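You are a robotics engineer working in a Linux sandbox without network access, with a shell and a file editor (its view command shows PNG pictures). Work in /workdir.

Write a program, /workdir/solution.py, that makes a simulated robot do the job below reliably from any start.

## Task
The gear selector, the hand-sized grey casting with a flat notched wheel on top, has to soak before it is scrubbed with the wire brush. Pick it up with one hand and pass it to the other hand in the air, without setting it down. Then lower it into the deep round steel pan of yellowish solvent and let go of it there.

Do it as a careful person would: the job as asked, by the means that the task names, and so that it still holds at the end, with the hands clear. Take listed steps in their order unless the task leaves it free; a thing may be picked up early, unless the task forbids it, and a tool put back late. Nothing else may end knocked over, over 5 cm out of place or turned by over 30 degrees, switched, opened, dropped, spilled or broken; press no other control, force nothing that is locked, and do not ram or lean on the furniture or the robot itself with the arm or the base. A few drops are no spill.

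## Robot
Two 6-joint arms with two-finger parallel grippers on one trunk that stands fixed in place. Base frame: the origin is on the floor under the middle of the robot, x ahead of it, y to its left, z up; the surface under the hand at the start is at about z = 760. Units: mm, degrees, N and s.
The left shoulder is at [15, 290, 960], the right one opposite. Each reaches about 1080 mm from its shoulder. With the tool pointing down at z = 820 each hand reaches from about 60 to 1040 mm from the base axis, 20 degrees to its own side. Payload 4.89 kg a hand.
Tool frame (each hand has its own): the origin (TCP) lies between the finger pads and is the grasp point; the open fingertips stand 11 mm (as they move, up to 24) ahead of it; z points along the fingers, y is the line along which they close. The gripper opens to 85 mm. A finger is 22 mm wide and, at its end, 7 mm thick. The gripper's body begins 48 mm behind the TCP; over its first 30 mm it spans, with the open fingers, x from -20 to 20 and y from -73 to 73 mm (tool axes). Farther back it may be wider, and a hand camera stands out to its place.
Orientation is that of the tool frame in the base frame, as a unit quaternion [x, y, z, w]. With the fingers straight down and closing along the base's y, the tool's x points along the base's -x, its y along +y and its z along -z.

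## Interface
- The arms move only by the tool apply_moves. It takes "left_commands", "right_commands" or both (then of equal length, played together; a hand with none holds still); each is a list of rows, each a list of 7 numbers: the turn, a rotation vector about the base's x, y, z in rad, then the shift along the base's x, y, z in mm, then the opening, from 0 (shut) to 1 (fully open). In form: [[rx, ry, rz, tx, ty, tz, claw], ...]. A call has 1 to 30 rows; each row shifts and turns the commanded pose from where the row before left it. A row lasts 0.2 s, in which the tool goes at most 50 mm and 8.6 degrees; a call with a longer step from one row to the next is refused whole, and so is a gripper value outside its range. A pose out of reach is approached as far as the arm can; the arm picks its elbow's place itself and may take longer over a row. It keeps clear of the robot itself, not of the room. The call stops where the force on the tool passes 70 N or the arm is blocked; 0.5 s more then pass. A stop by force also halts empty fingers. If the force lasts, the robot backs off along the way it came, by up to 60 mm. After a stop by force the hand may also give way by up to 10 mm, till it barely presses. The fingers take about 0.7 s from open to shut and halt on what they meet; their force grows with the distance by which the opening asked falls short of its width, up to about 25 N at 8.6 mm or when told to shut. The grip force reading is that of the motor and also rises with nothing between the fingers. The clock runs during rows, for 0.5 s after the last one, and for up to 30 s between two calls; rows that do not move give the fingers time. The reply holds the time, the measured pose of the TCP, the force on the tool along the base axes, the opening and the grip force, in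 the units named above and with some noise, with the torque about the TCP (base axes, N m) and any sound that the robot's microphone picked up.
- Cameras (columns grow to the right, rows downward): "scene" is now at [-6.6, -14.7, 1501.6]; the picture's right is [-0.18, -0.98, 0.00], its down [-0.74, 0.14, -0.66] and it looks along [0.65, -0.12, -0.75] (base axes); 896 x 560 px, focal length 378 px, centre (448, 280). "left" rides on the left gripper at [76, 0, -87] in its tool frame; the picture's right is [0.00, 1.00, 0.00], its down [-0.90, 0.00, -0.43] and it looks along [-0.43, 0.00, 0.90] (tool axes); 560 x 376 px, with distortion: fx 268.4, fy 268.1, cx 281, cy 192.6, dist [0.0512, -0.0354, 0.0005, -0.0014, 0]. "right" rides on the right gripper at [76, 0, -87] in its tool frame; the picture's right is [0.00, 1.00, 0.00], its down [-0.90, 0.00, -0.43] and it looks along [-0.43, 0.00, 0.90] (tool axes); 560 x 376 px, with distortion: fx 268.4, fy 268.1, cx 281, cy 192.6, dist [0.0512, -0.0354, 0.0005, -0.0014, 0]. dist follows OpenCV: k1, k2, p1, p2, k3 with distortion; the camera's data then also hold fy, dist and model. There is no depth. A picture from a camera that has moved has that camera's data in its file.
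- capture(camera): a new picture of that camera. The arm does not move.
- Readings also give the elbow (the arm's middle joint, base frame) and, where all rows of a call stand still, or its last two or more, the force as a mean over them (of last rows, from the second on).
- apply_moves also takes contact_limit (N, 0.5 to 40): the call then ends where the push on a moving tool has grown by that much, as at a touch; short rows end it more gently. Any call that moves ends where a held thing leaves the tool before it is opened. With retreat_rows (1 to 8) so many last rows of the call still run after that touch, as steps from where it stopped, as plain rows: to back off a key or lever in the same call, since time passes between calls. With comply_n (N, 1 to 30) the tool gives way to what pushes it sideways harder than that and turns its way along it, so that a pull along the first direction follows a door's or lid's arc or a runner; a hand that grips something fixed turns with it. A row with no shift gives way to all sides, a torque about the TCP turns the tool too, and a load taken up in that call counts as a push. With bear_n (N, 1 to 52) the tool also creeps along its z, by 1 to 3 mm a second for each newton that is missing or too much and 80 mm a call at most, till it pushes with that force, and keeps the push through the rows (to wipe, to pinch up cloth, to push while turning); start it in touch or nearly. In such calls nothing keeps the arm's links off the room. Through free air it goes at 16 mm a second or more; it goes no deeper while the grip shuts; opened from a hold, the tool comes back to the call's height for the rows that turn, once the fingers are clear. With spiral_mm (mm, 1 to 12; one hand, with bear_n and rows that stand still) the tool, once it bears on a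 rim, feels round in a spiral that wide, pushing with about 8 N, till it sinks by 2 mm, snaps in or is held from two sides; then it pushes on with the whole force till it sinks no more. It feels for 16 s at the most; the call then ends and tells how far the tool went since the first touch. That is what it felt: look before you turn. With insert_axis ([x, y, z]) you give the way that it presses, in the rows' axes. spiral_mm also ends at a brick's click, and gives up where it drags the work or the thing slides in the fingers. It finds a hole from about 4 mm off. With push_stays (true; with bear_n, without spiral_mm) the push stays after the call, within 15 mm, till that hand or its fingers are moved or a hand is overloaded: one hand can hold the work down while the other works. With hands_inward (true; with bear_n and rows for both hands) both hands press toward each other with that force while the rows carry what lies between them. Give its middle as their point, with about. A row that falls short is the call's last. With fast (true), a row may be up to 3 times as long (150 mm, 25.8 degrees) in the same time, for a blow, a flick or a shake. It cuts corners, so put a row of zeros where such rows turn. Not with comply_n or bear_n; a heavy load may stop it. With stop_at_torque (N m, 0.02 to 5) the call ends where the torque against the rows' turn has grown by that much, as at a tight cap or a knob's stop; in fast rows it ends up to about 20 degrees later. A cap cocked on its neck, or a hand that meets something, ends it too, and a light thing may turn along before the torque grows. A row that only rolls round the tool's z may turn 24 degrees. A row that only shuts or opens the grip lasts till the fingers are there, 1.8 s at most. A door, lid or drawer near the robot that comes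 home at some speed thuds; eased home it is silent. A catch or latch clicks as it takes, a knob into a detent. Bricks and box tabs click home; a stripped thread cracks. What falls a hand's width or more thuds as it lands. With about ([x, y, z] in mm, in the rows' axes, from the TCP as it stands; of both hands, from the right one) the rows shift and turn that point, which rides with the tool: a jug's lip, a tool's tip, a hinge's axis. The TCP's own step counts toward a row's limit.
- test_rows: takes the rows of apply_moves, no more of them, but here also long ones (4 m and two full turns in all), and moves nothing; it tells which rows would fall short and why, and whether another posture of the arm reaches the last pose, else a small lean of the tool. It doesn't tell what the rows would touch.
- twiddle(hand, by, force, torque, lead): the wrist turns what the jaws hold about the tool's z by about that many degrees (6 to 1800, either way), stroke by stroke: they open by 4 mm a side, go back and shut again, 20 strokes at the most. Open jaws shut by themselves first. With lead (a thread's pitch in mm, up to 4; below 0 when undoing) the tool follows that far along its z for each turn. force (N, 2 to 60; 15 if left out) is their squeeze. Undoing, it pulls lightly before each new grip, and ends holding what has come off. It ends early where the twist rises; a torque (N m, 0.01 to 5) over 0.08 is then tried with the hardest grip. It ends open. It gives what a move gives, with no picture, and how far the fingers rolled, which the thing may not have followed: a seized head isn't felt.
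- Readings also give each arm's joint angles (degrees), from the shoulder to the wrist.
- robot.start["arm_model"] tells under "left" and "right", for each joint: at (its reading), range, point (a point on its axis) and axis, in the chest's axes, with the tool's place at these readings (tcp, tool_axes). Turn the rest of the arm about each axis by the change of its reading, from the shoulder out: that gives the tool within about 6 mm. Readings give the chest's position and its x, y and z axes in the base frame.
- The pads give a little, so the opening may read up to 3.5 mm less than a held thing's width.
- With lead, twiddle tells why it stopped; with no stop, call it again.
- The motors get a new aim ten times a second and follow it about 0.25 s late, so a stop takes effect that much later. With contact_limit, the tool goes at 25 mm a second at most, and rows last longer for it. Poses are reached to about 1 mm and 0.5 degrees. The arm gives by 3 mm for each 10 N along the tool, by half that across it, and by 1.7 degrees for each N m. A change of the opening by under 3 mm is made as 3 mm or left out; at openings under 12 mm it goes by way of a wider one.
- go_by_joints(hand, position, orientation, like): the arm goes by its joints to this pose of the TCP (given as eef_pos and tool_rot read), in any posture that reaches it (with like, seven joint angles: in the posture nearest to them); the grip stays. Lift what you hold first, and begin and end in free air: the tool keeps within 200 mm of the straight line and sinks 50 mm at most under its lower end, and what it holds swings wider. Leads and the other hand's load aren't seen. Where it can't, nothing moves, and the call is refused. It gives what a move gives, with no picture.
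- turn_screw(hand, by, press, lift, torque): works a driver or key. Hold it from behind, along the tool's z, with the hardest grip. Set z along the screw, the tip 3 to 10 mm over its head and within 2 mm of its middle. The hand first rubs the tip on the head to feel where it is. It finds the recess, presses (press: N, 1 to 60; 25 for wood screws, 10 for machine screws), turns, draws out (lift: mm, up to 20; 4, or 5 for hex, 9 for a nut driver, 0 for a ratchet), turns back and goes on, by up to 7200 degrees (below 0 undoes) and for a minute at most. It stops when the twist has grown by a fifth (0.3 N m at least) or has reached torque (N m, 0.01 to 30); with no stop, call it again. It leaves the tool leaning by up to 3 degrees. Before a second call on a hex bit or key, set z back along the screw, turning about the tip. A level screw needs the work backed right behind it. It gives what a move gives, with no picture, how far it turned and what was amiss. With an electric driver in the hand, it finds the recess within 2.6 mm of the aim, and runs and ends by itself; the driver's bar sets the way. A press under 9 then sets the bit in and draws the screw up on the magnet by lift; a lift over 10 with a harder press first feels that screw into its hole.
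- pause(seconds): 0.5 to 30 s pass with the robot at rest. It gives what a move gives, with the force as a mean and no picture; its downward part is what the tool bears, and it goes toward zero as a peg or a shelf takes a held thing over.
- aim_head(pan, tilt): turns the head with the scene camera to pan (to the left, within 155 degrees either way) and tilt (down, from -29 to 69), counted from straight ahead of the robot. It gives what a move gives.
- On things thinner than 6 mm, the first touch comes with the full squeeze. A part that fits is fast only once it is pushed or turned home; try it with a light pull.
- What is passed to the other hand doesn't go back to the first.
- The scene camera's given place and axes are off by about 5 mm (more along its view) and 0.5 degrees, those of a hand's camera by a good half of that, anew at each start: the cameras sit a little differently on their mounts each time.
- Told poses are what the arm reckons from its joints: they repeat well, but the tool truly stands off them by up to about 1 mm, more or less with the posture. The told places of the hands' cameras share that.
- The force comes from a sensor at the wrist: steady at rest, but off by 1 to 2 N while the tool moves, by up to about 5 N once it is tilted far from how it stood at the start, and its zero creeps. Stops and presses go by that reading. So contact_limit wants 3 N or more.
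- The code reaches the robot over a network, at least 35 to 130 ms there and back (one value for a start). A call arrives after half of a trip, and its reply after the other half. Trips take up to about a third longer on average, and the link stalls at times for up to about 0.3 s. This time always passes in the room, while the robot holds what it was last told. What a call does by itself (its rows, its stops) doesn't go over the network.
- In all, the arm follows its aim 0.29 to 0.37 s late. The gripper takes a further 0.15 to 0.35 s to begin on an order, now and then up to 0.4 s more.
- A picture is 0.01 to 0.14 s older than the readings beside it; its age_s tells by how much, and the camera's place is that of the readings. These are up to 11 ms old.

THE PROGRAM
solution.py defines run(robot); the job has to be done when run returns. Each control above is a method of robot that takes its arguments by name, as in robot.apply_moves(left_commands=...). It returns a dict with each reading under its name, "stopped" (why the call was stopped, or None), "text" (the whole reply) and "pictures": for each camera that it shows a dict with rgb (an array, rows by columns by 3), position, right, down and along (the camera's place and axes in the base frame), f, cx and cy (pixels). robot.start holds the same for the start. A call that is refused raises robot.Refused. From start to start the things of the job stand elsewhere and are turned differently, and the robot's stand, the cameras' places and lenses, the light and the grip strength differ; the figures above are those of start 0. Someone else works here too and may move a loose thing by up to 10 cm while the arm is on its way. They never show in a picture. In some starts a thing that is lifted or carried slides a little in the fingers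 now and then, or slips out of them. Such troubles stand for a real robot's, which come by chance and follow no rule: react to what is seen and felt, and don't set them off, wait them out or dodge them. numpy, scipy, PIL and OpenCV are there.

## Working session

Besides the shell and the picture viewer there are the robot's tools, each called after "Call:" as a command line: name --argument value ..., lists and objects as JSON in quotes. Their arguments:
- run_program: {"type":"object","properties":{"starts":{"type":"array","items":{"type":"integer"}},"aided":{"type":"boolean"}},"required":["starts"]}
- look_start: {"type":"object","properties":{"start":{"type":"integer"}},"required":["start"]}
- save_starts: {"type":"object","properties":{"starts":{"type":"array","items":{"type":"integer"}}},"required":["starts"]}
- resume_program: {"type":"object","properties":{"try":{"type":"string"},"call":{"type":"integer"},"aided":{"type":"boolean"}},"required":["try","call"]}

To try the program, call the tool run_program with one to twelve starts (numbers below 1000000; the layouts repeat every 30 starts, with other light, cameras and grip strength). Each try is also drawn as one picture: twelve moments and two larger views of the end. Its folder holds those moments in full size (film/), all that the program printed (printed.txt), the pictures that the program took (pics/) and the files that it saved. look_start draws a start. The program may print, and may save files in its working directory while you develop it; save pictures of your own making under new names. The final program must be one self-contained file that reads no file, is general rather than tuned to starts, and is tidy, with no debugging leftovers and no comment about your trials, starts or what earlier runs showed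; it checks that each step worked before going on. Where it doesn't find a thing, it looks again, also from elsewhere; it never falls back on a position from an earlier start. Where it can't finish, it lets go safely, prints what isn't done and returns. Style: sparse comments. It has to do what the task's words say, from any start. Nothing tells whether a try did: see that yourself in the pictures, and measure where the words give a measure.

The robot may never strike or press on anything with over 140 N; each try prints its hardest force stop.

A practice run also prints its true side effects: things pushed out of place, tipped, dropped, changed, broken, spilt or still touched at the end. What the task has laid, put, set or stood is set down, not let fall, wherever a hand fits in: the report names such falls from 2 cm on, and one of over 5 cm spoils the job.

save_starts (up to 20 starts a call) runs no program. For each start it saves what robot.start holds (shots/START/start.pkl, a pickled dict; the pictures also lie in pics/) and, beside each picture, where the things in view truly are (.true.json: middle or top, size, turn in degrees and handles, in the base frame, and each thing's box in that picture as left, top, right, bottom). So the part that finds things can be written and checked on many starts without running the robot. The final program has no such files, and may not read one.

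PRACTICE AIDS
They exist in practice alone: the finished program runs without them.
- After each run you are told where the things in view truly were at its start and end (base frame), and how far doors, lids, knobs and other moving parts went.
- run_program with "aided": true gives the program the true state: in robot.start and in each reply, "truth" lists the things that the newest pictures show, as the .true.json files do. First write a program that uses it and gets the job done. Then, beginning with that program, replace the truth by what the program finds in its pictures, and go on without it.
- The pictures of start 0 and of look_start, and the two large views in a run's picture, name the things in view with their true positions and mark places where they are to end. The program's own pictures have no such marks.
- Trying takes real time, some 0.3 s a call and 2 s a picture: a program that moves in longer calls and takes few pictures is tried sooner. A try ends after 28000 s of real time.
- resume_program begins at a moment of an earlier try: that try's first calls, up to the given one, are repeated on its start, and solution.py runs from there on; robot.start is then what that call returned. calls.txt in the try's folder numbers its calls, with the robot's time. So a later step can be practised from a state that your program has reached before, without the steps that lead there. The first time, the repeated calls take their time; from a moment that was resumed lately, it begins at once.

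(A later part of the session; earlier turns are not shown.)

```bash
cd /workdir && cat build.sh && wc -l dev/p*.py && cat dev/p1_geometry.py dev/p3_grips.py dev/p4_arms.py
```

```text
#!/bin/bash
cd /workdir
cat dev/p1_*.py dev/p2_*.py dev/p3_*.py dev/p4_*.py dev/p5_*.py > dev/vis.py
if [ "$1" = final ]; then cp dev/vis.py solution.py; else cat dev/vis.py dev/p9_dev.py > solution.py; fi
python -c "import ast;ast.parse(open('solution.py').read())" && wc -l solution.py
   60 dev/p1_geometry.py
  384 dev/p2_vision.py
  125 dev/p3_grips.py
  198 dev/p4_arms.py
  343 dev/p5_job.py
   23 dev/p9_dev.py
 1133 total
"""Pick up the gear selector, pass it to the other hand in the air and lower it into the pan."""
import itertools

import cv2
import numpy as np
from scipy.optimize import least_squares, minimize
from scipy.spatial import ConvexHull
from scipy.spatial.distance import cdist
from scipy.spatial.transform import Rotation

BENCH = 760.0
X, Y, Z = np.eye(3)
DOWN = np.diag([-1.0, 1.0, -1.0])


# ---------------------------------------------------------------- poses (4 x 4, mm and degrees)

def turn(axis, angle):
    return Rotation.from_rotvec(np.radians(angle) * np.asarray(axis, float)).as_matrix()


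def frame(rot=None, pos=(0, 0, 0)):
    pose = np.eye(4)
    pose[:3, :3] = np.eye(3) if rot is None else rot
    pose[:3, 3] = pos
    return pose


def shift(step):
    return frame(None, step)


def twist(six):
    return frame(turn(six[3:], 1.0), six[:3])


def carry(pose, points):
    return np.asarray(points, float) @ pose[:3, :3].T + pose[:3, 3]


def gap(a, b):
    """Distance and angle between two poses."""
    angle = Rotation.from_matrix(a[:3, :3] @ b[:3, :3].T).magnitude()
    return np.linalg.norm(a[:3, 3] - b[:3, 3]), np.degrees(angle)


def heading(angle):
    angle = np.radians(angle)
    return np.stack([np.cos(angle), np.sin(angle), 0 * angle], -1)


def bearing(vector):
    return np.degrees(np.arctan2(vector[1], vector[0]))


def unit(vectors):
    return vectors / np.maximum(np.linalg.norm(vectors, axis=-1, keepdims=True), 1e-9)


inv = np.linalg.inv


# ---------------------------------------------------------------- grips
# A grip is a tool pose in the selector's frame.

OPEN = 85.0
SQUEEZE = 11.0
BELOW_WHEEL = np.vstack([points for name, points in SOLIDS.items() if name != 'wheel'])


def hand_links(width):
    """A hand as bars in the tool's y-z plane: two ends, a radius, and the reach along x."""
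    pad = width / 2
    y, z = pad + 7.5, np.sqrt(57.5 ** 2 - (pad - 5.7) ** 2) - 77.5
    finger = np.array([(pad + 4, z + 40.5, pad + 4, z + 11, 4, -11, 11),
                       (pad + 7, z + 28, pad + 10, z + 6, 5, -10, 10),
                       (y, z, y + 18, z - 6.5, 6, -13.5, 13.5),
                       (y, z, 13.2, -77.5, 6, -19.5, 19.5),
                       (y + 18, z - 6.5, 62, z - 54, 6, -13.5, 13.5),
                       (30, -83.5, 62, z - 54, 6, -13.5, 13.5)])
    body = [(-14, -65, 14, -65, 10, -20, 20), (-35, -88, 35, -88, 18, -30, 30), (0, -120, 0, -200, 38, -38, 38),
            (-3, -103, 3, -103, 18, 40, 102), (0, -88, 0, -115, 12, -58, -36)]
    return np.vstack([finger, finger * (-1, 1, -1, 1, 1, 1, 1), body])


def hand_skin(width):
    points = []
    for y0, z0, y1, z1, radius, x0, x1 in hand_links(width):
        spine = np.linspace((y0, z0), (y1, z1), int(np.hypot(y1 - y0, z1 - z0) / 10) + 2)
        round_it = radius * heading(np.arange(0, 360, 60.0 if radius < 8 else 30.0))[:, :2]
        points += [(x, *(p + q)) for x in np.linspace(x0, x1, 3) for p in spine for q in round_it]
    return np.array(points)


def clearance(tool, width, points):
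    """The least distance from a hand at this pose to the points."""
    links, p = hand_links(width), carry(inv(tool), points)
    bar, offset = links[:, 2:4] - links[:, :2], p[:, None, 1:] - links[:, :2]
    share = np.clip(np.sum(offset * bar, -1) / np.sum(bar * bar, -1), 0, 1)
    round_it = np.linalg.norm(offset - share[..., None] * bar, axis=-1) - links[:, 4]
    beside = np.maximum(links[:, 5] - p[:, :1], p[:, :1] - links[:, 6])
    outside = np.hypot(np.maximum(round_it, 0), np.maximum(beside, 0))
    return float(np.min(outside + np.minimum(np.maximum(round_it, beside), 0)))


def wall_room(points, middles, side=np.positive):
    """The least distance from the points to the wall of a pan, for each of these middles; outside counts below 0."""
    radius = np.linalg.norm(points[:, :2] - middles[:, None], axis=-1)
    wall = np.interp(points[:, 2], (PAN_FLOOR, PAN_RIM), (104, 113))
    above = np.maximum(points[:, 2] - PAN_RIM, 0)
    return np.where(above > 0, np.hypot(wall - radius, above), side(wall - radius)).min(1)


def kind(grip):
    """'flat' is on the wheel's top and the foot's sole, 'rim' on the wheel's rim, 'foot' on the foot's walls."""
    return 'flat' if abs(grip[2, 1]) > 0.7 else 'rim' if grip[2, 3] > MIDDLE[2] else 'foot'


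def grip_width(grip):
    return {'flat': WHEEL_TOP, 'rim': 2 * WHEEL_RADIUS, 'foot': FOOT_BACK - FOOT_FRONT}[kind(grip)]


def ajar(grip):
    return min(grip_width(grip) + 15, OPEN)


def approach(grip):
    """The way along which a grip comes to the selector, its lean left out."""
    return {'flat': unit(grip[:3, 2] * (1, 1, 0)), 'rim': -Z, 'foot': Z}[kind(grip)]


def both_ways(grip):
    return grip, grip @ frame(turn(Z, 180))


def own_room(grip):
    """The room between a hand and the selector, apart from where the pads are meant to touch."""
    if kind(grip) == 'rim':
        return clearance(grip, grip_width(grip), BELOW_WHEEL) + 2
    return min(clearance(grip, width, SELECTOR) for width in (grip_width(grip) + 10, ajar(grip))) - 1


def rim_grips():
    """The plainest first."""
    options = [(abs(lean + 3) + 2 * abs(side) + 0.8 * min(abs(across - 100), 6 + abs(across - 65)), across, lean, side)
               for across in range(60, 116, 5) for lean in range(-45, 46, 5) for side in (-10, -5, 0, 5, 10)]
    for _, across, lean, side in sorted(options):
        rot = turn(Z, across - 90) @ turn(Y, -lean) @ turn(X, side) @ DOWN
        depth = 3.5 - abs(lean) / 8 - abs(side) / 3
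        yield frame(rot, 50 * Z + depth * rot[:, 2])


def foot_grips():
    for lean, offset in itertools.product(range(-35, 36, 5), (0, 7)):
        yield 5, frame(turn(Y, lean), (offset, (FOOT_FRONT + FOOT_BACK) / 2, -1 - abs(lean) / 10))


def flat_grips(sides, radius):
    """Those whose upper finger passes the fittings, each with its room there."""
    fittings = np.vstack([SOLIDS[name] for name in ('clamp', 'lever', 'cable block')])
    for side, offset in itertools.product(sides, (0, -4.5, 4.5, -9, 9)):
        out = heading(float(side))
        grip = frame(np.column_stack([np.cross(out, Z), Z, -out]), MIDDLE + radius * out + offset * np.cross(Z, out))
        room = clearance(grip, WHEEL_TOP + 2, fittings[fittings[:, 2] > WHEEL_TOP])
        if room > 2:
            yield room - 0.1 * abs(offset), grip


def first_grips(part):
    """Grips that take the selector off the bench, the best first."""
    if part[2, 2] > 0.9:
        return rim_grips()
    grips = [*foot_grips(), *flat_grips(range(0, 360, 5), 22)]
    grips = [(np.degrees(np.arccos(-part[2, :3] @ grip[:3, 2] * 0.999)) - 5 * min(room, 5), grip) for room, grip in grips]
    return [grip for cost, grip in sorted(grips, key=lambda option: option[0]) if cost < 25]


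def second_grips(first):
    """Flat grips for the second hand, each with its room beside the first; the roomiest first."""
    skin = carry(first, hand_skin(grip_width(first)))
    skin = skin[np.linalg.norm(skin - MIDDLE, axis=1) < 190]
    grips = [(min(room, *(clearance(way, width, skin) for width in (WHEEL_TOP, ajar(grip)))), way)
             for room, grip in flat_grips((*range(65, 121, 5), *range(225, 251, 5)), 28)
             if abs(grip[:3, 2] @ first[:3, 1]) < 0.87 for way in both_ways(grip)]
    return sorted((option for option in grips if option[0] > 1.5), key=lambda option: -option[0])


# ---------------------------------------------------------------- arms

class Trouble(Exception):
    """A step did not work out."""


class Dropped(Trouble):
    """The selector has left the fingers."""

    def __init__(self, text, place):
        super().__init__(text)
        self.place = place


class Arm:
    """Joint angles for a tool pose, in the posture that the arm starts in."""

    def __init__(self, model, chest, sign):
        joints = [0, 1, 3, 4, 5, 6]
        points, axes = np.array(model['point'])[joints] + chest, np.array(model['axis'])[joints]
        wrist = points[5] + axes[5] * ((points[4] - points[5]) @ axes[5])
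        self.sign, self.base = sign, points[0]
        self.upper, self.fore = (np.linalg.norm(np.cross(points[k + 1] - points[k], axes[1])) for k in (1, 2))
        self.side = (wrist - self.base) @ axes[1]
        self.wrist = np.linalg.norm(wrist - points[4])
        self.tool = np.linalg.norm(np.array(model['tcp']) + chest - wrist)
        self.range = np.array(model['range'], float)[joints]

    def joints(self, pose):
        """None where the pose is out of reach, or near a limit or a singular posture."""
        x, y, z = pose[:3, :3].T
        wrist = pose[:3, 3] - self.tool * z - self.base
        out = np.hypot(*wrist[:2])
        if out < abs(self.side) + 90:
            return None
        swing = bearing(wrist) - np.degrees(np.arcsin(self.side / out))
        ahead, across = heading(swing), heading(swing + 90)
        link = unit(np.cross(z, across))
        end = wrist - self.wrist * link
        length = np.hypot(end @ ahead, end[2])
        if abs(z @ across) > 0.88 or not 200 < length < self.upper + self.fore - 4:
            return None
        elbow = np.arccos((length ** 2 - self.upper ** 2 - self.fore ** 2) / (2 * self.upper * self.fore))
        shoulder = np.arctan2(end @ ahead, end[2]) - np.arctan2(self.fore * np.sin(elbow),
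                                                                self.upper + self.fore * np.cos(elbow))
        angles = np.degrees([-self.sign * np.radians(swing), shoulder, elbow,
                             shoulder + elbow + np.arctan2(link[2], link @ ahead),
                             np.arccos(-self.sign * (z @ across)), self.sign * np.arctan2(-y @ link, -x @ link)])
        inside = np.all((angles > self.range[:, 0] + 4) & (angles < self.range[:, 1] - 4))
        return angles if inside else None

    def spine(self, pose):
        """Points along the middle of the links, from the shoulder to the gripper's body."""
        swing, shoulder, bend = self.joints(pose)[:3]
        rot = turn(Z, -self.sign * swing)
        elbow = self.base + self.upper * rot @ turn(Y, shoulder) @ Z
        end, aside = elbow + self.fore * rot @ turn(Y, shoulder + bend) @ Z, self.side * rot @ Y
        corners = [self.base + aside, elbow + aside, elbow, end, end + aside,
                   *carry(pose, [-self.tool * Z, -150 * Z])]
        return np.vstack([np.linspace(a, b, 9) for a, b in zip(corners, corners[1:])])

    def reaches(self, *poses):
        return all(self.joints(pose) is not None for pose in poses)

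    def inward(self, pose):
        return unit((self.base - pose[:3, 3]) * (1, 1, 0))

    def within_reach(self, pose, margin=20.0):
        """The pose, drawn toward the shoulder as far as need be."""
        poses = (shift(d * self.inward(pose)) @ pose for d in range(0, 400, 5))
        return next((p for p in poses if self.reaches(p, shift(-margin * self.inward(pose)) @ p)), pose)

    def way(self, start, goal, step=45.0, angle=8.0):
        """Poses along a line, eased in and out. It bows inward, or turns the long way round, if it must."""
        change = goal[:3, :3] @ start[:3, :3].T
        quat = Rotation.from_matrix(change).as_quat()
        short = (2 * bearing((quat[3], quat[2])) + 180) % 360 - 180
        tilt = np.degrees(Rotation.from_matrix(turn(Z, -short) @ change).as_rotvec())
        spins = (short, short - np.copysign(360, short)) if start[2, 3] > PAN_RIM + 50 else (short,)
        for spin, bow in itertools.product(spins, (0, 0.3, 0.6, 1)):
            rows = max(gap(start, goal)[0] / step, np.hypot(spin, np.linalg.norm(tilt)) / angle)
            sag = 4 * bow * min(8 * rows, 120) * self.inward(start)
            times = np.linspace(0, 1, int((1.5 + bow) * rows) + 3)
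            poses = [frame(turn(Z, spin * t) @ turn(tilt, t) @ start[:3, :3],
                           start[:3, 3] + t * (goal[:3, 3] - start[:3, 3]) + t * (1 - t) * sag)
                     for t in times ** 2 * (3 - 2 * times)]
            angles = [self.joints(pose) for pose in poses]
            first = next((k for k, a in enumerate(angles[:4]) if a is not None), 0)
            if all(a is not None for a in angles[first:]) and np.all(abs(np.diff(angles[first:], axis=0)) < 40):
                return poses
        return None


class Hand:
    """One arm with its gripper and camera. While it holds the selector, grip is its pose in that one's frame."""

    def __init__(self, body, name):
        self.body, self.name = body, name
        self.arm = Arm(body.readings['arm_model'][name], np.array(body.readings['chest position']),
                       1 if name == 'left' else -1)
        self.opening = OPEN
        self.grip = None
        self.mount = None
        self.park = frame(DOWN, (380, 620 * self.arm.sign, 1100))

    def read(self, what):
        return np.array(self.body.readings[f'{self.name}_{what}'], float)

    @property
    def pose(self):
        return frame(Rotation.from_quat(self.read('tool_rot')).as_matrix(), self.read('eef_pos'))

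    @property
    def holds(self):
        return self.grip is not None

    @property
    def load(self):
        return self.pose @ inv(self.grip)

    def send(self, rows, **options):
        rows = [[*map(float, row), self.opening / OPEN] for row in rows]
        return self.body.do('apply_moves', **{f'{self.name}_commands': rows}, **options)

    def feel(self, goal, touch, step=45.0):
        """Move along a straight line. False if it ends at a touch of that many newtons."""
        poses = self.arm.way(self.pose, goal, *((min(step, 30.0), 6.0) if self.holds else (step, 8.0)))
        if poses is None:
            raise Trouble(f'the {self.name} arm has no way to {np.round(goal[:3, 3])}')
        rows = [[*Rotation.from_matrix(b[:3, :3] @ a[:3, :3].T).as_rotvec(), *(b[:3, 3] - a[:3, 3])]
                for a, b in zip(poses, poses[1:])]
        for first in range(0, len(rows), 30):
            if self.send(rows[first:first + 30], **({'contact_limit': touch} if touch else {})):
                return False
        distance, angle = gap(self.pose, goal)
        if distance > 8 or angle > 4:
            raise Trouble(f'the {self.name} arm fell short of {np.round(goal[:3, 3])}')
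        return True

    def go(self, goal, touch=None, step=45.0):
        if not self.feel(goal, touch, step):
            raise Trouble(f'the {self.name} hand met something on its way to {np.round(goal[:3, 3])}')

    def set_opening(self, width):
        self.grip = None
        if width != self.opening:
            self.opening = width
            self.send([np.zeros(6)])

    def seize(self, grip):
        """Shut firmly, but only a little past the grip's width. True if the jaws halt there."""
        self.set_opening(grip_width(grip) - SQUEEZE)
        if abs(self.read('width') - grip_width(grip) + 0.5) < 3.5:
            self.grip = grip
        return self.holds

    def view(self, picture=None):
        picture = picture or self.body.picture(self.name)
        if self.mount is None and self.read('width') > OPEN - 0.5:
            mount, share = find_mount(View(picture), self.pose)
            self.mount = mount if share > 0.8 else None
        return View(picture, self.mount)

    def look(self):
        """A view with the fingers and what they hold left out."""
        view, skin = self.view(), hand_skin(min(self.read('width'), OPEN))
        for side in (-1, 1):
            view.hide(carry(self.pose, skin[(side * skin[:, 1] > 20) & (skin[:, 2] > -70)]))
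        if self.holds:
            view.hide(carry(self.load, 1.1 * SELECTOR - 3 * Z))
        return view


class Body:
    """The robot's controls, with the newest readings and a watch on what the hands hold."""

    def __init__(self, robot):
        self.robot, self.readings = robot, dict(robot.start)
        self.hands = [Hand(self, name) for name in ('left', 'right')]
        for hand in self.hands:
            hand.view(robot.start['pictures'][hand.name])

    def do(self, control, **arguments):
        try:
            self.readings.update(getattr(self.robot, control)(**arguments))
        except self.robot.Refused as refusal:
            raise Trouble(f'{control} was refused: {refusal}')
        stopped = self.readings['stopped']
        for hand in self.hands:
            if hand.holds and ('left the tool' in (stopped or '') or hand.read('width') < hand.opening + 4):
                place, hand.grip = hand.load[:3, 3], None
                raise Dropped(f'the selector slipped out of the {hand.name} hand', place)
        return stopped

    def picture(self, camera):
        return self.robot.capture(camera=camera)['pictures'][camera]
```

```bash
cd /workdir && cat dev/p5_job.py dev/p9_dev.py
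```

```text
# ---------------------------------------------------------------- plans

CARRY = PAN_RIM + 25
HIGH = BENCH + 320
PASS_SLOPE = 38.0
RELEASE_SLOPE = 43.0


def back(pose, distance):
    return pose @ shift(-distance * Z)


def withdrawn(pose, distance=60.0):
    return shift(0.2 * distance * Z) @ back(pose, distance)


def apart(a, b):
    return float(np.hypot(a[0] - b[0], a[1] - b[1]))


def at_height(tool, grip, lowest):
    """The tool pose, raised or lowered till the lowest point of the held selector is at this height."""
    return shift((lowest - carry(tool @ inv(grip), SELECTOR)[:, 2].min()) * Z) @ tool


def sloping(flat, up, slope):
    """The selector's attitude in which the hand of a flat grip points down a slope toward x."""
    return turn(Y, slope) @ np.array([approach(flat), np.cross(up, approach(flat)), up])


def strain(angles):
    """How far a posture is from an easy one."""
    return np.inf if angles is None else float(np.sum(((angles[2:] - (95, 90, 90, 0)) / (50, 80, 35, 200)) ** 2))


def plan_pick(arm, part, pan, passing, blocked):
    """A grip in reach, with the camera high and on the robot's side, where the hand comes from."""
    outward, floor = unit(part[:3, 3] * (1, 1, 0)), carry(part, SELECTOR)[:, 2].min()
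    for grip in first_grips(part):
        options = []
        for way in both_ways(grip):
            tool = part @ way
            if arm.reaches(tool, back(tool, 45), shift(25 * Z) @ tool) and abs(arm.joints(tool)[5]) < 162 \
                    and all(gap(way, other)[1] > 30 for other in blocked):
                skin = np.vstack([carry(back(tool, d), hand_skin(ajar(grip))) for d in (0, 30, 60)])
                camera = carry(tool, (102, 0, -85)) - tool[:3, 3]
                if skin[:, 2].min() > floor + 6 and wall_room(skin, pan[None, :2], abs)[0] > 10:
                    options.append((2 * max(camera @ outward - 40, 0) + 3 * max(70 - camera[2], 0)
                                    + 0.2 * abs(arm.joints(tool)[5]), way))
        if options and own_room(grip) > 2:
            if not passing or kind(grip) == 'flat' or any(room > 4 for room, _ in second_grips(grip)[:1]):
                return min(options, key=lambda option: option[0])[1]
    return None


def plan_pass(giver, taker, pan):
    """The selector's pose for the pass, beside the pan, and the second hand's grip."""
    here, options = giver.load[:3, 3], []
    for room, grip in second_grips(giver.grip)[:4]:
        tilted = sloping(grip, -approach(giver.grip), PASS_SLOPE)
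        for x, y in itertools.product((480, 540, 600, 660), range(-350, 351, 50)):
            nearest = min(apart(p, pan) for p in np.linspace(here[:2], (x, y), 20))
            detour = (apart((x, y), pan) + apart((x, y), here) + 8 * max(PAN_RADIUS + 80 - nearest, 0)) / 200
            for direction in -taker.arm.sign * np.arange(20, 111, 15) if apart((x, y), pan) > 250 else ():
                part = resting(turn(Z, direction) @ tilted, np.array([x, y, 0]), CARRY)
                cost = strain(giver.arm.joints(part @ giver.grip)) + strain(taker.arm.joints(part @ grip))
                options.append((cost + detour - room, part, grip))
    for cost, part, grip in sorted(options, key=lambda option: option[0]):
        giving, taking = part @ giver.grip, part @ grip
        if cost < np.inf and taker.arm.reaches(back(taking, 160)) and giver.arm.reaches(back(giving, 120)):
            links = np.vstack([taker.arm.spine(back(taking, d)) for d in (0, 160)])
            if cdist(links, giver.arm.spine(giving)).min() > 165 and links[:, 2].min() > PAN_RIM + 70:
                return part, grip
    raise Trouble('the hands find no way to meet')


def plan_release(hand, place, floor):
    """The tool pose that sets the selector down at a place, with most room from a pan's wall round it."""
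    grip = hand.grip
    lay = sloping(grip, Z, RELEASE_SLOPE) if kind(grip) == 'flat' else levelled(np.eye(3), RESTS[int(kind(grip) == 'foot')])
    tool, skin = at_height(frame(lay) @ grip, grip, PAN_FLOOR), hand_skin(OPEN)
    points = np.vstack([carry(tool @ inv(grip), SELECTOR), *(carry(withdrawn(tool, d), skin) for d in range(0, 61, 15))])
    middles = np.array(list(itertools.product(range(-48, 49, 3), repeat=2)), float)
    middle = middles[np.argmax(wall_room(points[points[:, 2] < PAN_RIM + 25][::2], middles))]
    options = []
    for direction in range(0, 360, 15):
        low = frame(turn(Z, direction), (place[0], place[1], floor - PAN_FLOOR)) @ shift((*-middle, 0)) @ tool
        cost = strain(hand.arm.joints(low)) + strain(hand.arm.joints(at_height(low, grip, CARRY + 40)))
        options.append((cost + gap(low, hand.pose)[1] / 60, low))
    for cost, low in sorted(options, key=lambda option: option[0]):
        if cost < np.inf and hand.arm.way(hand.pose, at_height(low, grip, CARRY + 40)):
            return low
    raise Trouble(f'the {hand.name} hand cannot reach where the selector is to go')


# ---------------------------------------------------------------- the job

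OVERLOOKS = [(780, 150), (780, -150), (700, 450), (700, -450), (480, 200), (480, -200)]


class Job:
    def __init__(self, robot):
        self.body = Body(robot)
        self.hands = self.body.hands
        self.pan = None
        self.last_seen = None
        self.free_place = None
        self.second = None
        self.blocked = []

    def floor_at(self, place):
        return PAN_FLOOR if apart(place, self.pan) < PAN_RADIUS - 20 else BENCH

    def nearest_hand(self, place):
        return min(self.hands, key=lambda hand: apart(hand.arm.base, place))

    def other(self, hand):
        return self.hands[hand is self.hands[0]]

    def rise(self, hand):
        if hand.pose[2, 3] < HIGH - 60:
            hand.go(hand.arm.within_reach(shift((HIGH - 50 - hand.pose[2, 3]) * Z) @ hand.pose), touch=15.0)

    def park(self, hand):
        """Take an empty hand up and aside."""
        if gap(hand.pose, hand.park)[0] > 10:
            self.rise(hand)
            hand.go(hand.park)
        hand.set_opening(OPEN)

    def overlook(self, hand, place, height=HIGH):
        """A view from above a place, with the other hand out of the way."""
        self.park(self.other(hand))
        self.rise(hand)
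        hand.set_opening(OPEN)
        hand.go(hand.arm.within_reach(frame(turn(Y, 8) @ DOWN, (*np.clip(place[:2], (400, -450), (800, 450)), height))))
        return hand.look()

    def find_pan(self):
        for hand in self.hands:
            self.park(hand)
        self.body.do('aim_head', pan=0, tilt=50)
        guess = pan_in(View(self.body.picture('scene')), (650, 0), 600)
        for place in ([] if guess is None else [guess + 50 * X]) + OVERLOOKS:
            self.pan = pan_in(self.overlook(self.nearest_hand(place), place), place, 300)
            if self.pan is not None:
                return
        raise Trouble('the pan is not to be seen')

    def find_selector(self):
        steps = [(0, 0, 0), (120, 0, 0), (60, 160, 0), (60, -160, 0), (-140, 0, 0)]
        for place in ([] if self.last_seen is None else list(self.last_seen + steps)) + OVERLOOKS:
            hand = self.second or self.nearest_hand(place)
            view, near = self.overlook(hand, place), hand.pose[:3, 3] + 60 * X
            part = standing_in(view, near, 330, self.floor_at)
            if part is None:
                part = lying_in(view, near, 330, self.floor_at)
                if part is not None:
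                    part = self.look_again(self.overlook(hand, middle_of(part), HIGH - 45), part, 40)
            if part is not None:
                self.last_seen = middle_of(part)
                return part
        raise Trouble('the selector is not seen anywhere')

    def look_again(self, view, part, leeway=12):
        """The selector's pose from a nearer view, or None if it is no longer there."""
        if part[2, 2] > 0.9:
            seen = standing_in(view, part[:3, 3], 130, self.floor_at)
        else:
            seen, match = fit_silhouette(view, part, 0.6)
            STAT.append(match)
            seen = seen if match > 0.55 else None
        return seen if seen is not None and gap(seen, part)[0] < leeway and gap(seen, part)[1] < leeway else None

    def choose_grip(self, part):
        """After the pass the second hand goes on; only where it cannot reach does the job begin anew."""
        if self.second:
            grip = plan_pick(self.second.arm, part, self.pan, False, self.blocked)
            if grip is not None:
                return self.second, grip
        for hand in [self.other(self.second)] if self.second else sorted(
                self.hands, key=lambda hand: apart(hand.arm.base, part[:3, 3])):
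            grip = plan_pick(hand.arm, part, self.pan, True, self.blocked)
            if grip is not None:
                return hand, grip
        self.blocked = []
        raise Trouble('no hand can take hold of the selector where it lies')

    def pick(self, part):
        """Take the selector, looking again on the way, and lift it."""
        hand, grip = self.choose_grip(part)
        self.park(self.other(hand))
        hand.set_opening(ajar(grip))
        above = hand.arm.within_reach(back(part @ grip, 130))
        hand.go(hand.arm.within_reach(shift((HIGH - 30 - above[2, 3]) * Z - 50 * unit(part[:3, 3] * (1, 1, 0))) @ above))
        for distance in (130, 45, 0):
            if not hand.feel(hand.arm.within_reach(back(part @ grip, distance), 0), 7.0 if distance else 4.0):
                self.blocked.append(grip)
                raise Trouble('the hand met something on its way to the selector')
            if distance and kind(grip) == 'rim':
                part = self.look_again(hand.view(), part)
            elif distance > 100:
                part = self.look_again(hand.look(), part)
            if part is None:
                raise Trouble('the selector is no longer where it was')
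        if not hand.seize(grip):
            raise Trouble('the jaws missed the selector')
        self.free_place, self.blocked = middle_of(part), []
        hand.go(shift(25 * Z) @ hand.pose, step=8)
        if kind(grip) == 'rim' and not self.check_grip(hand, hand):
            raise Trouble('the wheel is not seen between the fingers')
        hand.go(hand.arm.within_reach(at_height(hand.pose, hand.grip, CARRY)), touch=10.0)
        return hand

    @staticmethod
    def check_grip(hand, watcher):
        """Measure how the selector now sits in a hand, if the watcher's camera faces its wheel."""
        part = held_in(watcher.view(), hand.load) if watcher.pose[:3, 2] @ hand.load[:3, 2] < -0.5 else None
        if part is not None:
            hand.grip = inv(part) @ hand.pose
        return part is not None

    def present(self, giver, taker):
        """Carry the selector level to where the hands meet and tilt it there. Gives the grip meant for it."""
        here = giver.load[:3, 3]
        steps = [-d * unit(here * (1, 1, 0)) for d in range(20, 201, 20)]
        steps = [s for s in steps if apart(here + s, (0, 0)) > 720 and apart(here + s, self.pan) > PAN_RADIUS + 110]
        if steps:
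            giver.go(shift(steps[-1]) @ giver.pose)
        part, grip = plan_pass(giver, taker, self.pan)
        level = resting(levelled(part[:3, :3], -approach(giver.grip)), middle_of(part), CARRY) @ giver.grip
        if giver.arm.way(giver.pose, level):
            giver.go(level)
        giver.go(part @ giver.grip)
        self.free_place = middle_of(part)
        return grip

    def hand_over(self, giver, taker):
        grip = self.present(giver, taker)
        taker.set_opening(ajar(grip))
        taker.go(taker.arm.within_reach(shift(60 * Z) @ back(giver.load @ grip, 160)))
        taker.go(back(giver.load @ grip, 90))
        for _ in range(3):
            self.check_grip(giver, giver)
            grip = next((other for _, other in second_grips(giver.grip) if gap(other, grip)[1] < 30), None)
            if grip is None:
                raise Trouble('there is no room for the second hand')
            taker.go(back(giver.load @ grip, 55), touch=6.0)
            if taker.feel(giver.load @ grip, 4.0) and taker.seize(grip):
                break
            taker.set_opening(ajar(grip))
            taker.go(back(taker.pose, 80), touch=12.0)
        else:
            raise Trouble('the second hand gets no hold')
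        self.second = taker
        giver.set_opening(ajar(giver.grip))
        giver.go(back(giver.pose, 45), touch=8.0)
        self.check_grip(taker, giver)
        giver.go(back(giver.pose, 75))
        self.park(giver)

    def hover(self, hand):
        """Carry the selector over the pan and see that this is still there. Gives the pose to let go in."""
        for lift in (40, 110, 110, 200, 110, 110):
            low = plan_release(hand, self.pan, PAN_FLOOR)
            hand.go(hand.arm.within_reach(at_height(low, hand.grip, CARRY + lift)))
            seen = pan_in(hand.look(), self.pan, 130, 0.3)
            if seen is not None and apart(seen, self.pan) < 11:
                return low
            seen = pan_in(View(self.body.picture('scene')), self.pan, 150) if seen is None else seen
            self.pan = self.pan if seen is None else seen
        raise Trouble('the pan is no longer to be seen')

    def set_down(self, hand, low):
        """Lower the selector till it is felt to rest, open and draw the fingers out."""
        if hand.feel(shift(20 * Z) @ low, 5.0):
            hand.feel(shift(-12 * Z) @ low, 3.0, step=3)
        touch, grip = hand.pose, hand.grip
        if not -10 < touch[2, 3] - low[2, 3] < 18:
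            hand.go(hand.arm.within_reach(at_height(touch, grip, CARRY)), touch=15.0)
            raise Trouble('the selector did not come to rest on the bottom')
        self.last_seen = middle_of(hand.load)
        if kind(grip) == 'flat':
            # It leans on the lower finger, which eases it down toward its foot.
            hand.set_opening(grip_width(grip) + 8)
            hand.feel(shift(-14 * Z) @ touch, 8.0)
            hand.set_opening(OPEN)
            hand.go(shift(-2 * Z) @ touch, touch=12.0)
        else:
            hand.set_opening(ajar(grip))
        hand.go(withdrawn(hand.pose), touch=12.0)

    def check_pan(self, hand):
        view = self.overlook(hand, self.pan + 30 * X, HIGH - 40)
        seen = pan_in(view, self.pan, 130)
        self.pan = self.pan if seen is None else seen
        STAT.append(covered_share(view, self.pan))
        if covered_share(view, self.pan) < 0.1:
            raise Trouble('the selector is not seen in the pan')
        self.park(hand)

    def attempt(self):
        if self.pan is None:
            self.find_pan()
        hand = next((hand for hand in self.hands if hand.holds), None) or self.pick(self.find_selector())
        if hand is not self.second:
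            if kind(hand.grip) == 'flat':
                raise Trouble('the selector lay on its side and has to be stood up for the pass')
            self.hand_over(hand, self.other(hand))
        self.set_down(self.second, self.hover(self.second))
        self.check_pan(self.second)

    def recover(self, for_good):
        """Draw the empty hands back. Put the selector on the bench if it is not passed yet, or for good."""
        for hand in sorted(self.hands, key=lambda hand: hand.holds):
            if hand.holds and (for_good or hand is not self.second):
                low = plan_release(hand, self.free_place, self.floor_at(self.free_place))
                hand.go(at_height(low, hand.grip, CARRY), touch=12.0)
                self.set_down(hand, low)
            elif not hand.holds and hand.pose[2, 3] < HIGH - 60:
                hand.set_opening(min(max(hand.opening, hand.read('width') + 15), OPEN))
                hand.feel(hand.arm.within_reach(back(hand.pose, 70)), 15.0)
            if not hand.holds and (for_good or self.other(hand).holds):
                self.park(hand)

    def run(self, tries=10):
        for count in range(tries + 2):
            try:
                if count:
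                    self.recover(count >= tries)
                if count >= tries:
                    break
                return self.attempt()
            except Trouble as trouble:
                print('Trouble:', trouble)
                self.last_seen = trouble.place if isinstance(trouble, Dropped) else self.last_seen
        print('Not done: the selector was not', 'lowered into the pan.' if self.second else 'passed and put in the pan.')


def run(robot):
    Job(robot).run()


# ---- development tail
import pickle, sys, traceback, time
np.set_printoptions(suppress=True, precision=1, linewidth=200)
class Recorder:
    def __init__(s, robot):
        s.robot = robot; s.start = robot.start; s.Refused = robot.Refused; s.log = [dict(call='start', reply=robot.start, where='')]
    def __getattr__(s, name):
        def call(**kw):
            where = '/'.join(f'{f.name}:{f.lineno}' for f in traceback.extract_stack()[:-1] if f.name not in ('send', 'run', '<module>', 'real_run') and 'solution' in f.filename)
            r = getattr(s.robot, name)(**kw)
            s.log.append(dict(call=name, kw=kw, reply=r, where=where))
            if r.get('stopped'): print('  [%d] stopped: %s @ %s' % (len(s.log) - 1, r['stopped'], where))
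            return r
        return call
real_run = run
def run(robot):
    rec = Recorder(robot)
    try:
        real_run(rec)
    finally:
        pickle.dump(rec.log, open('log.pkl', 'wb'))
```

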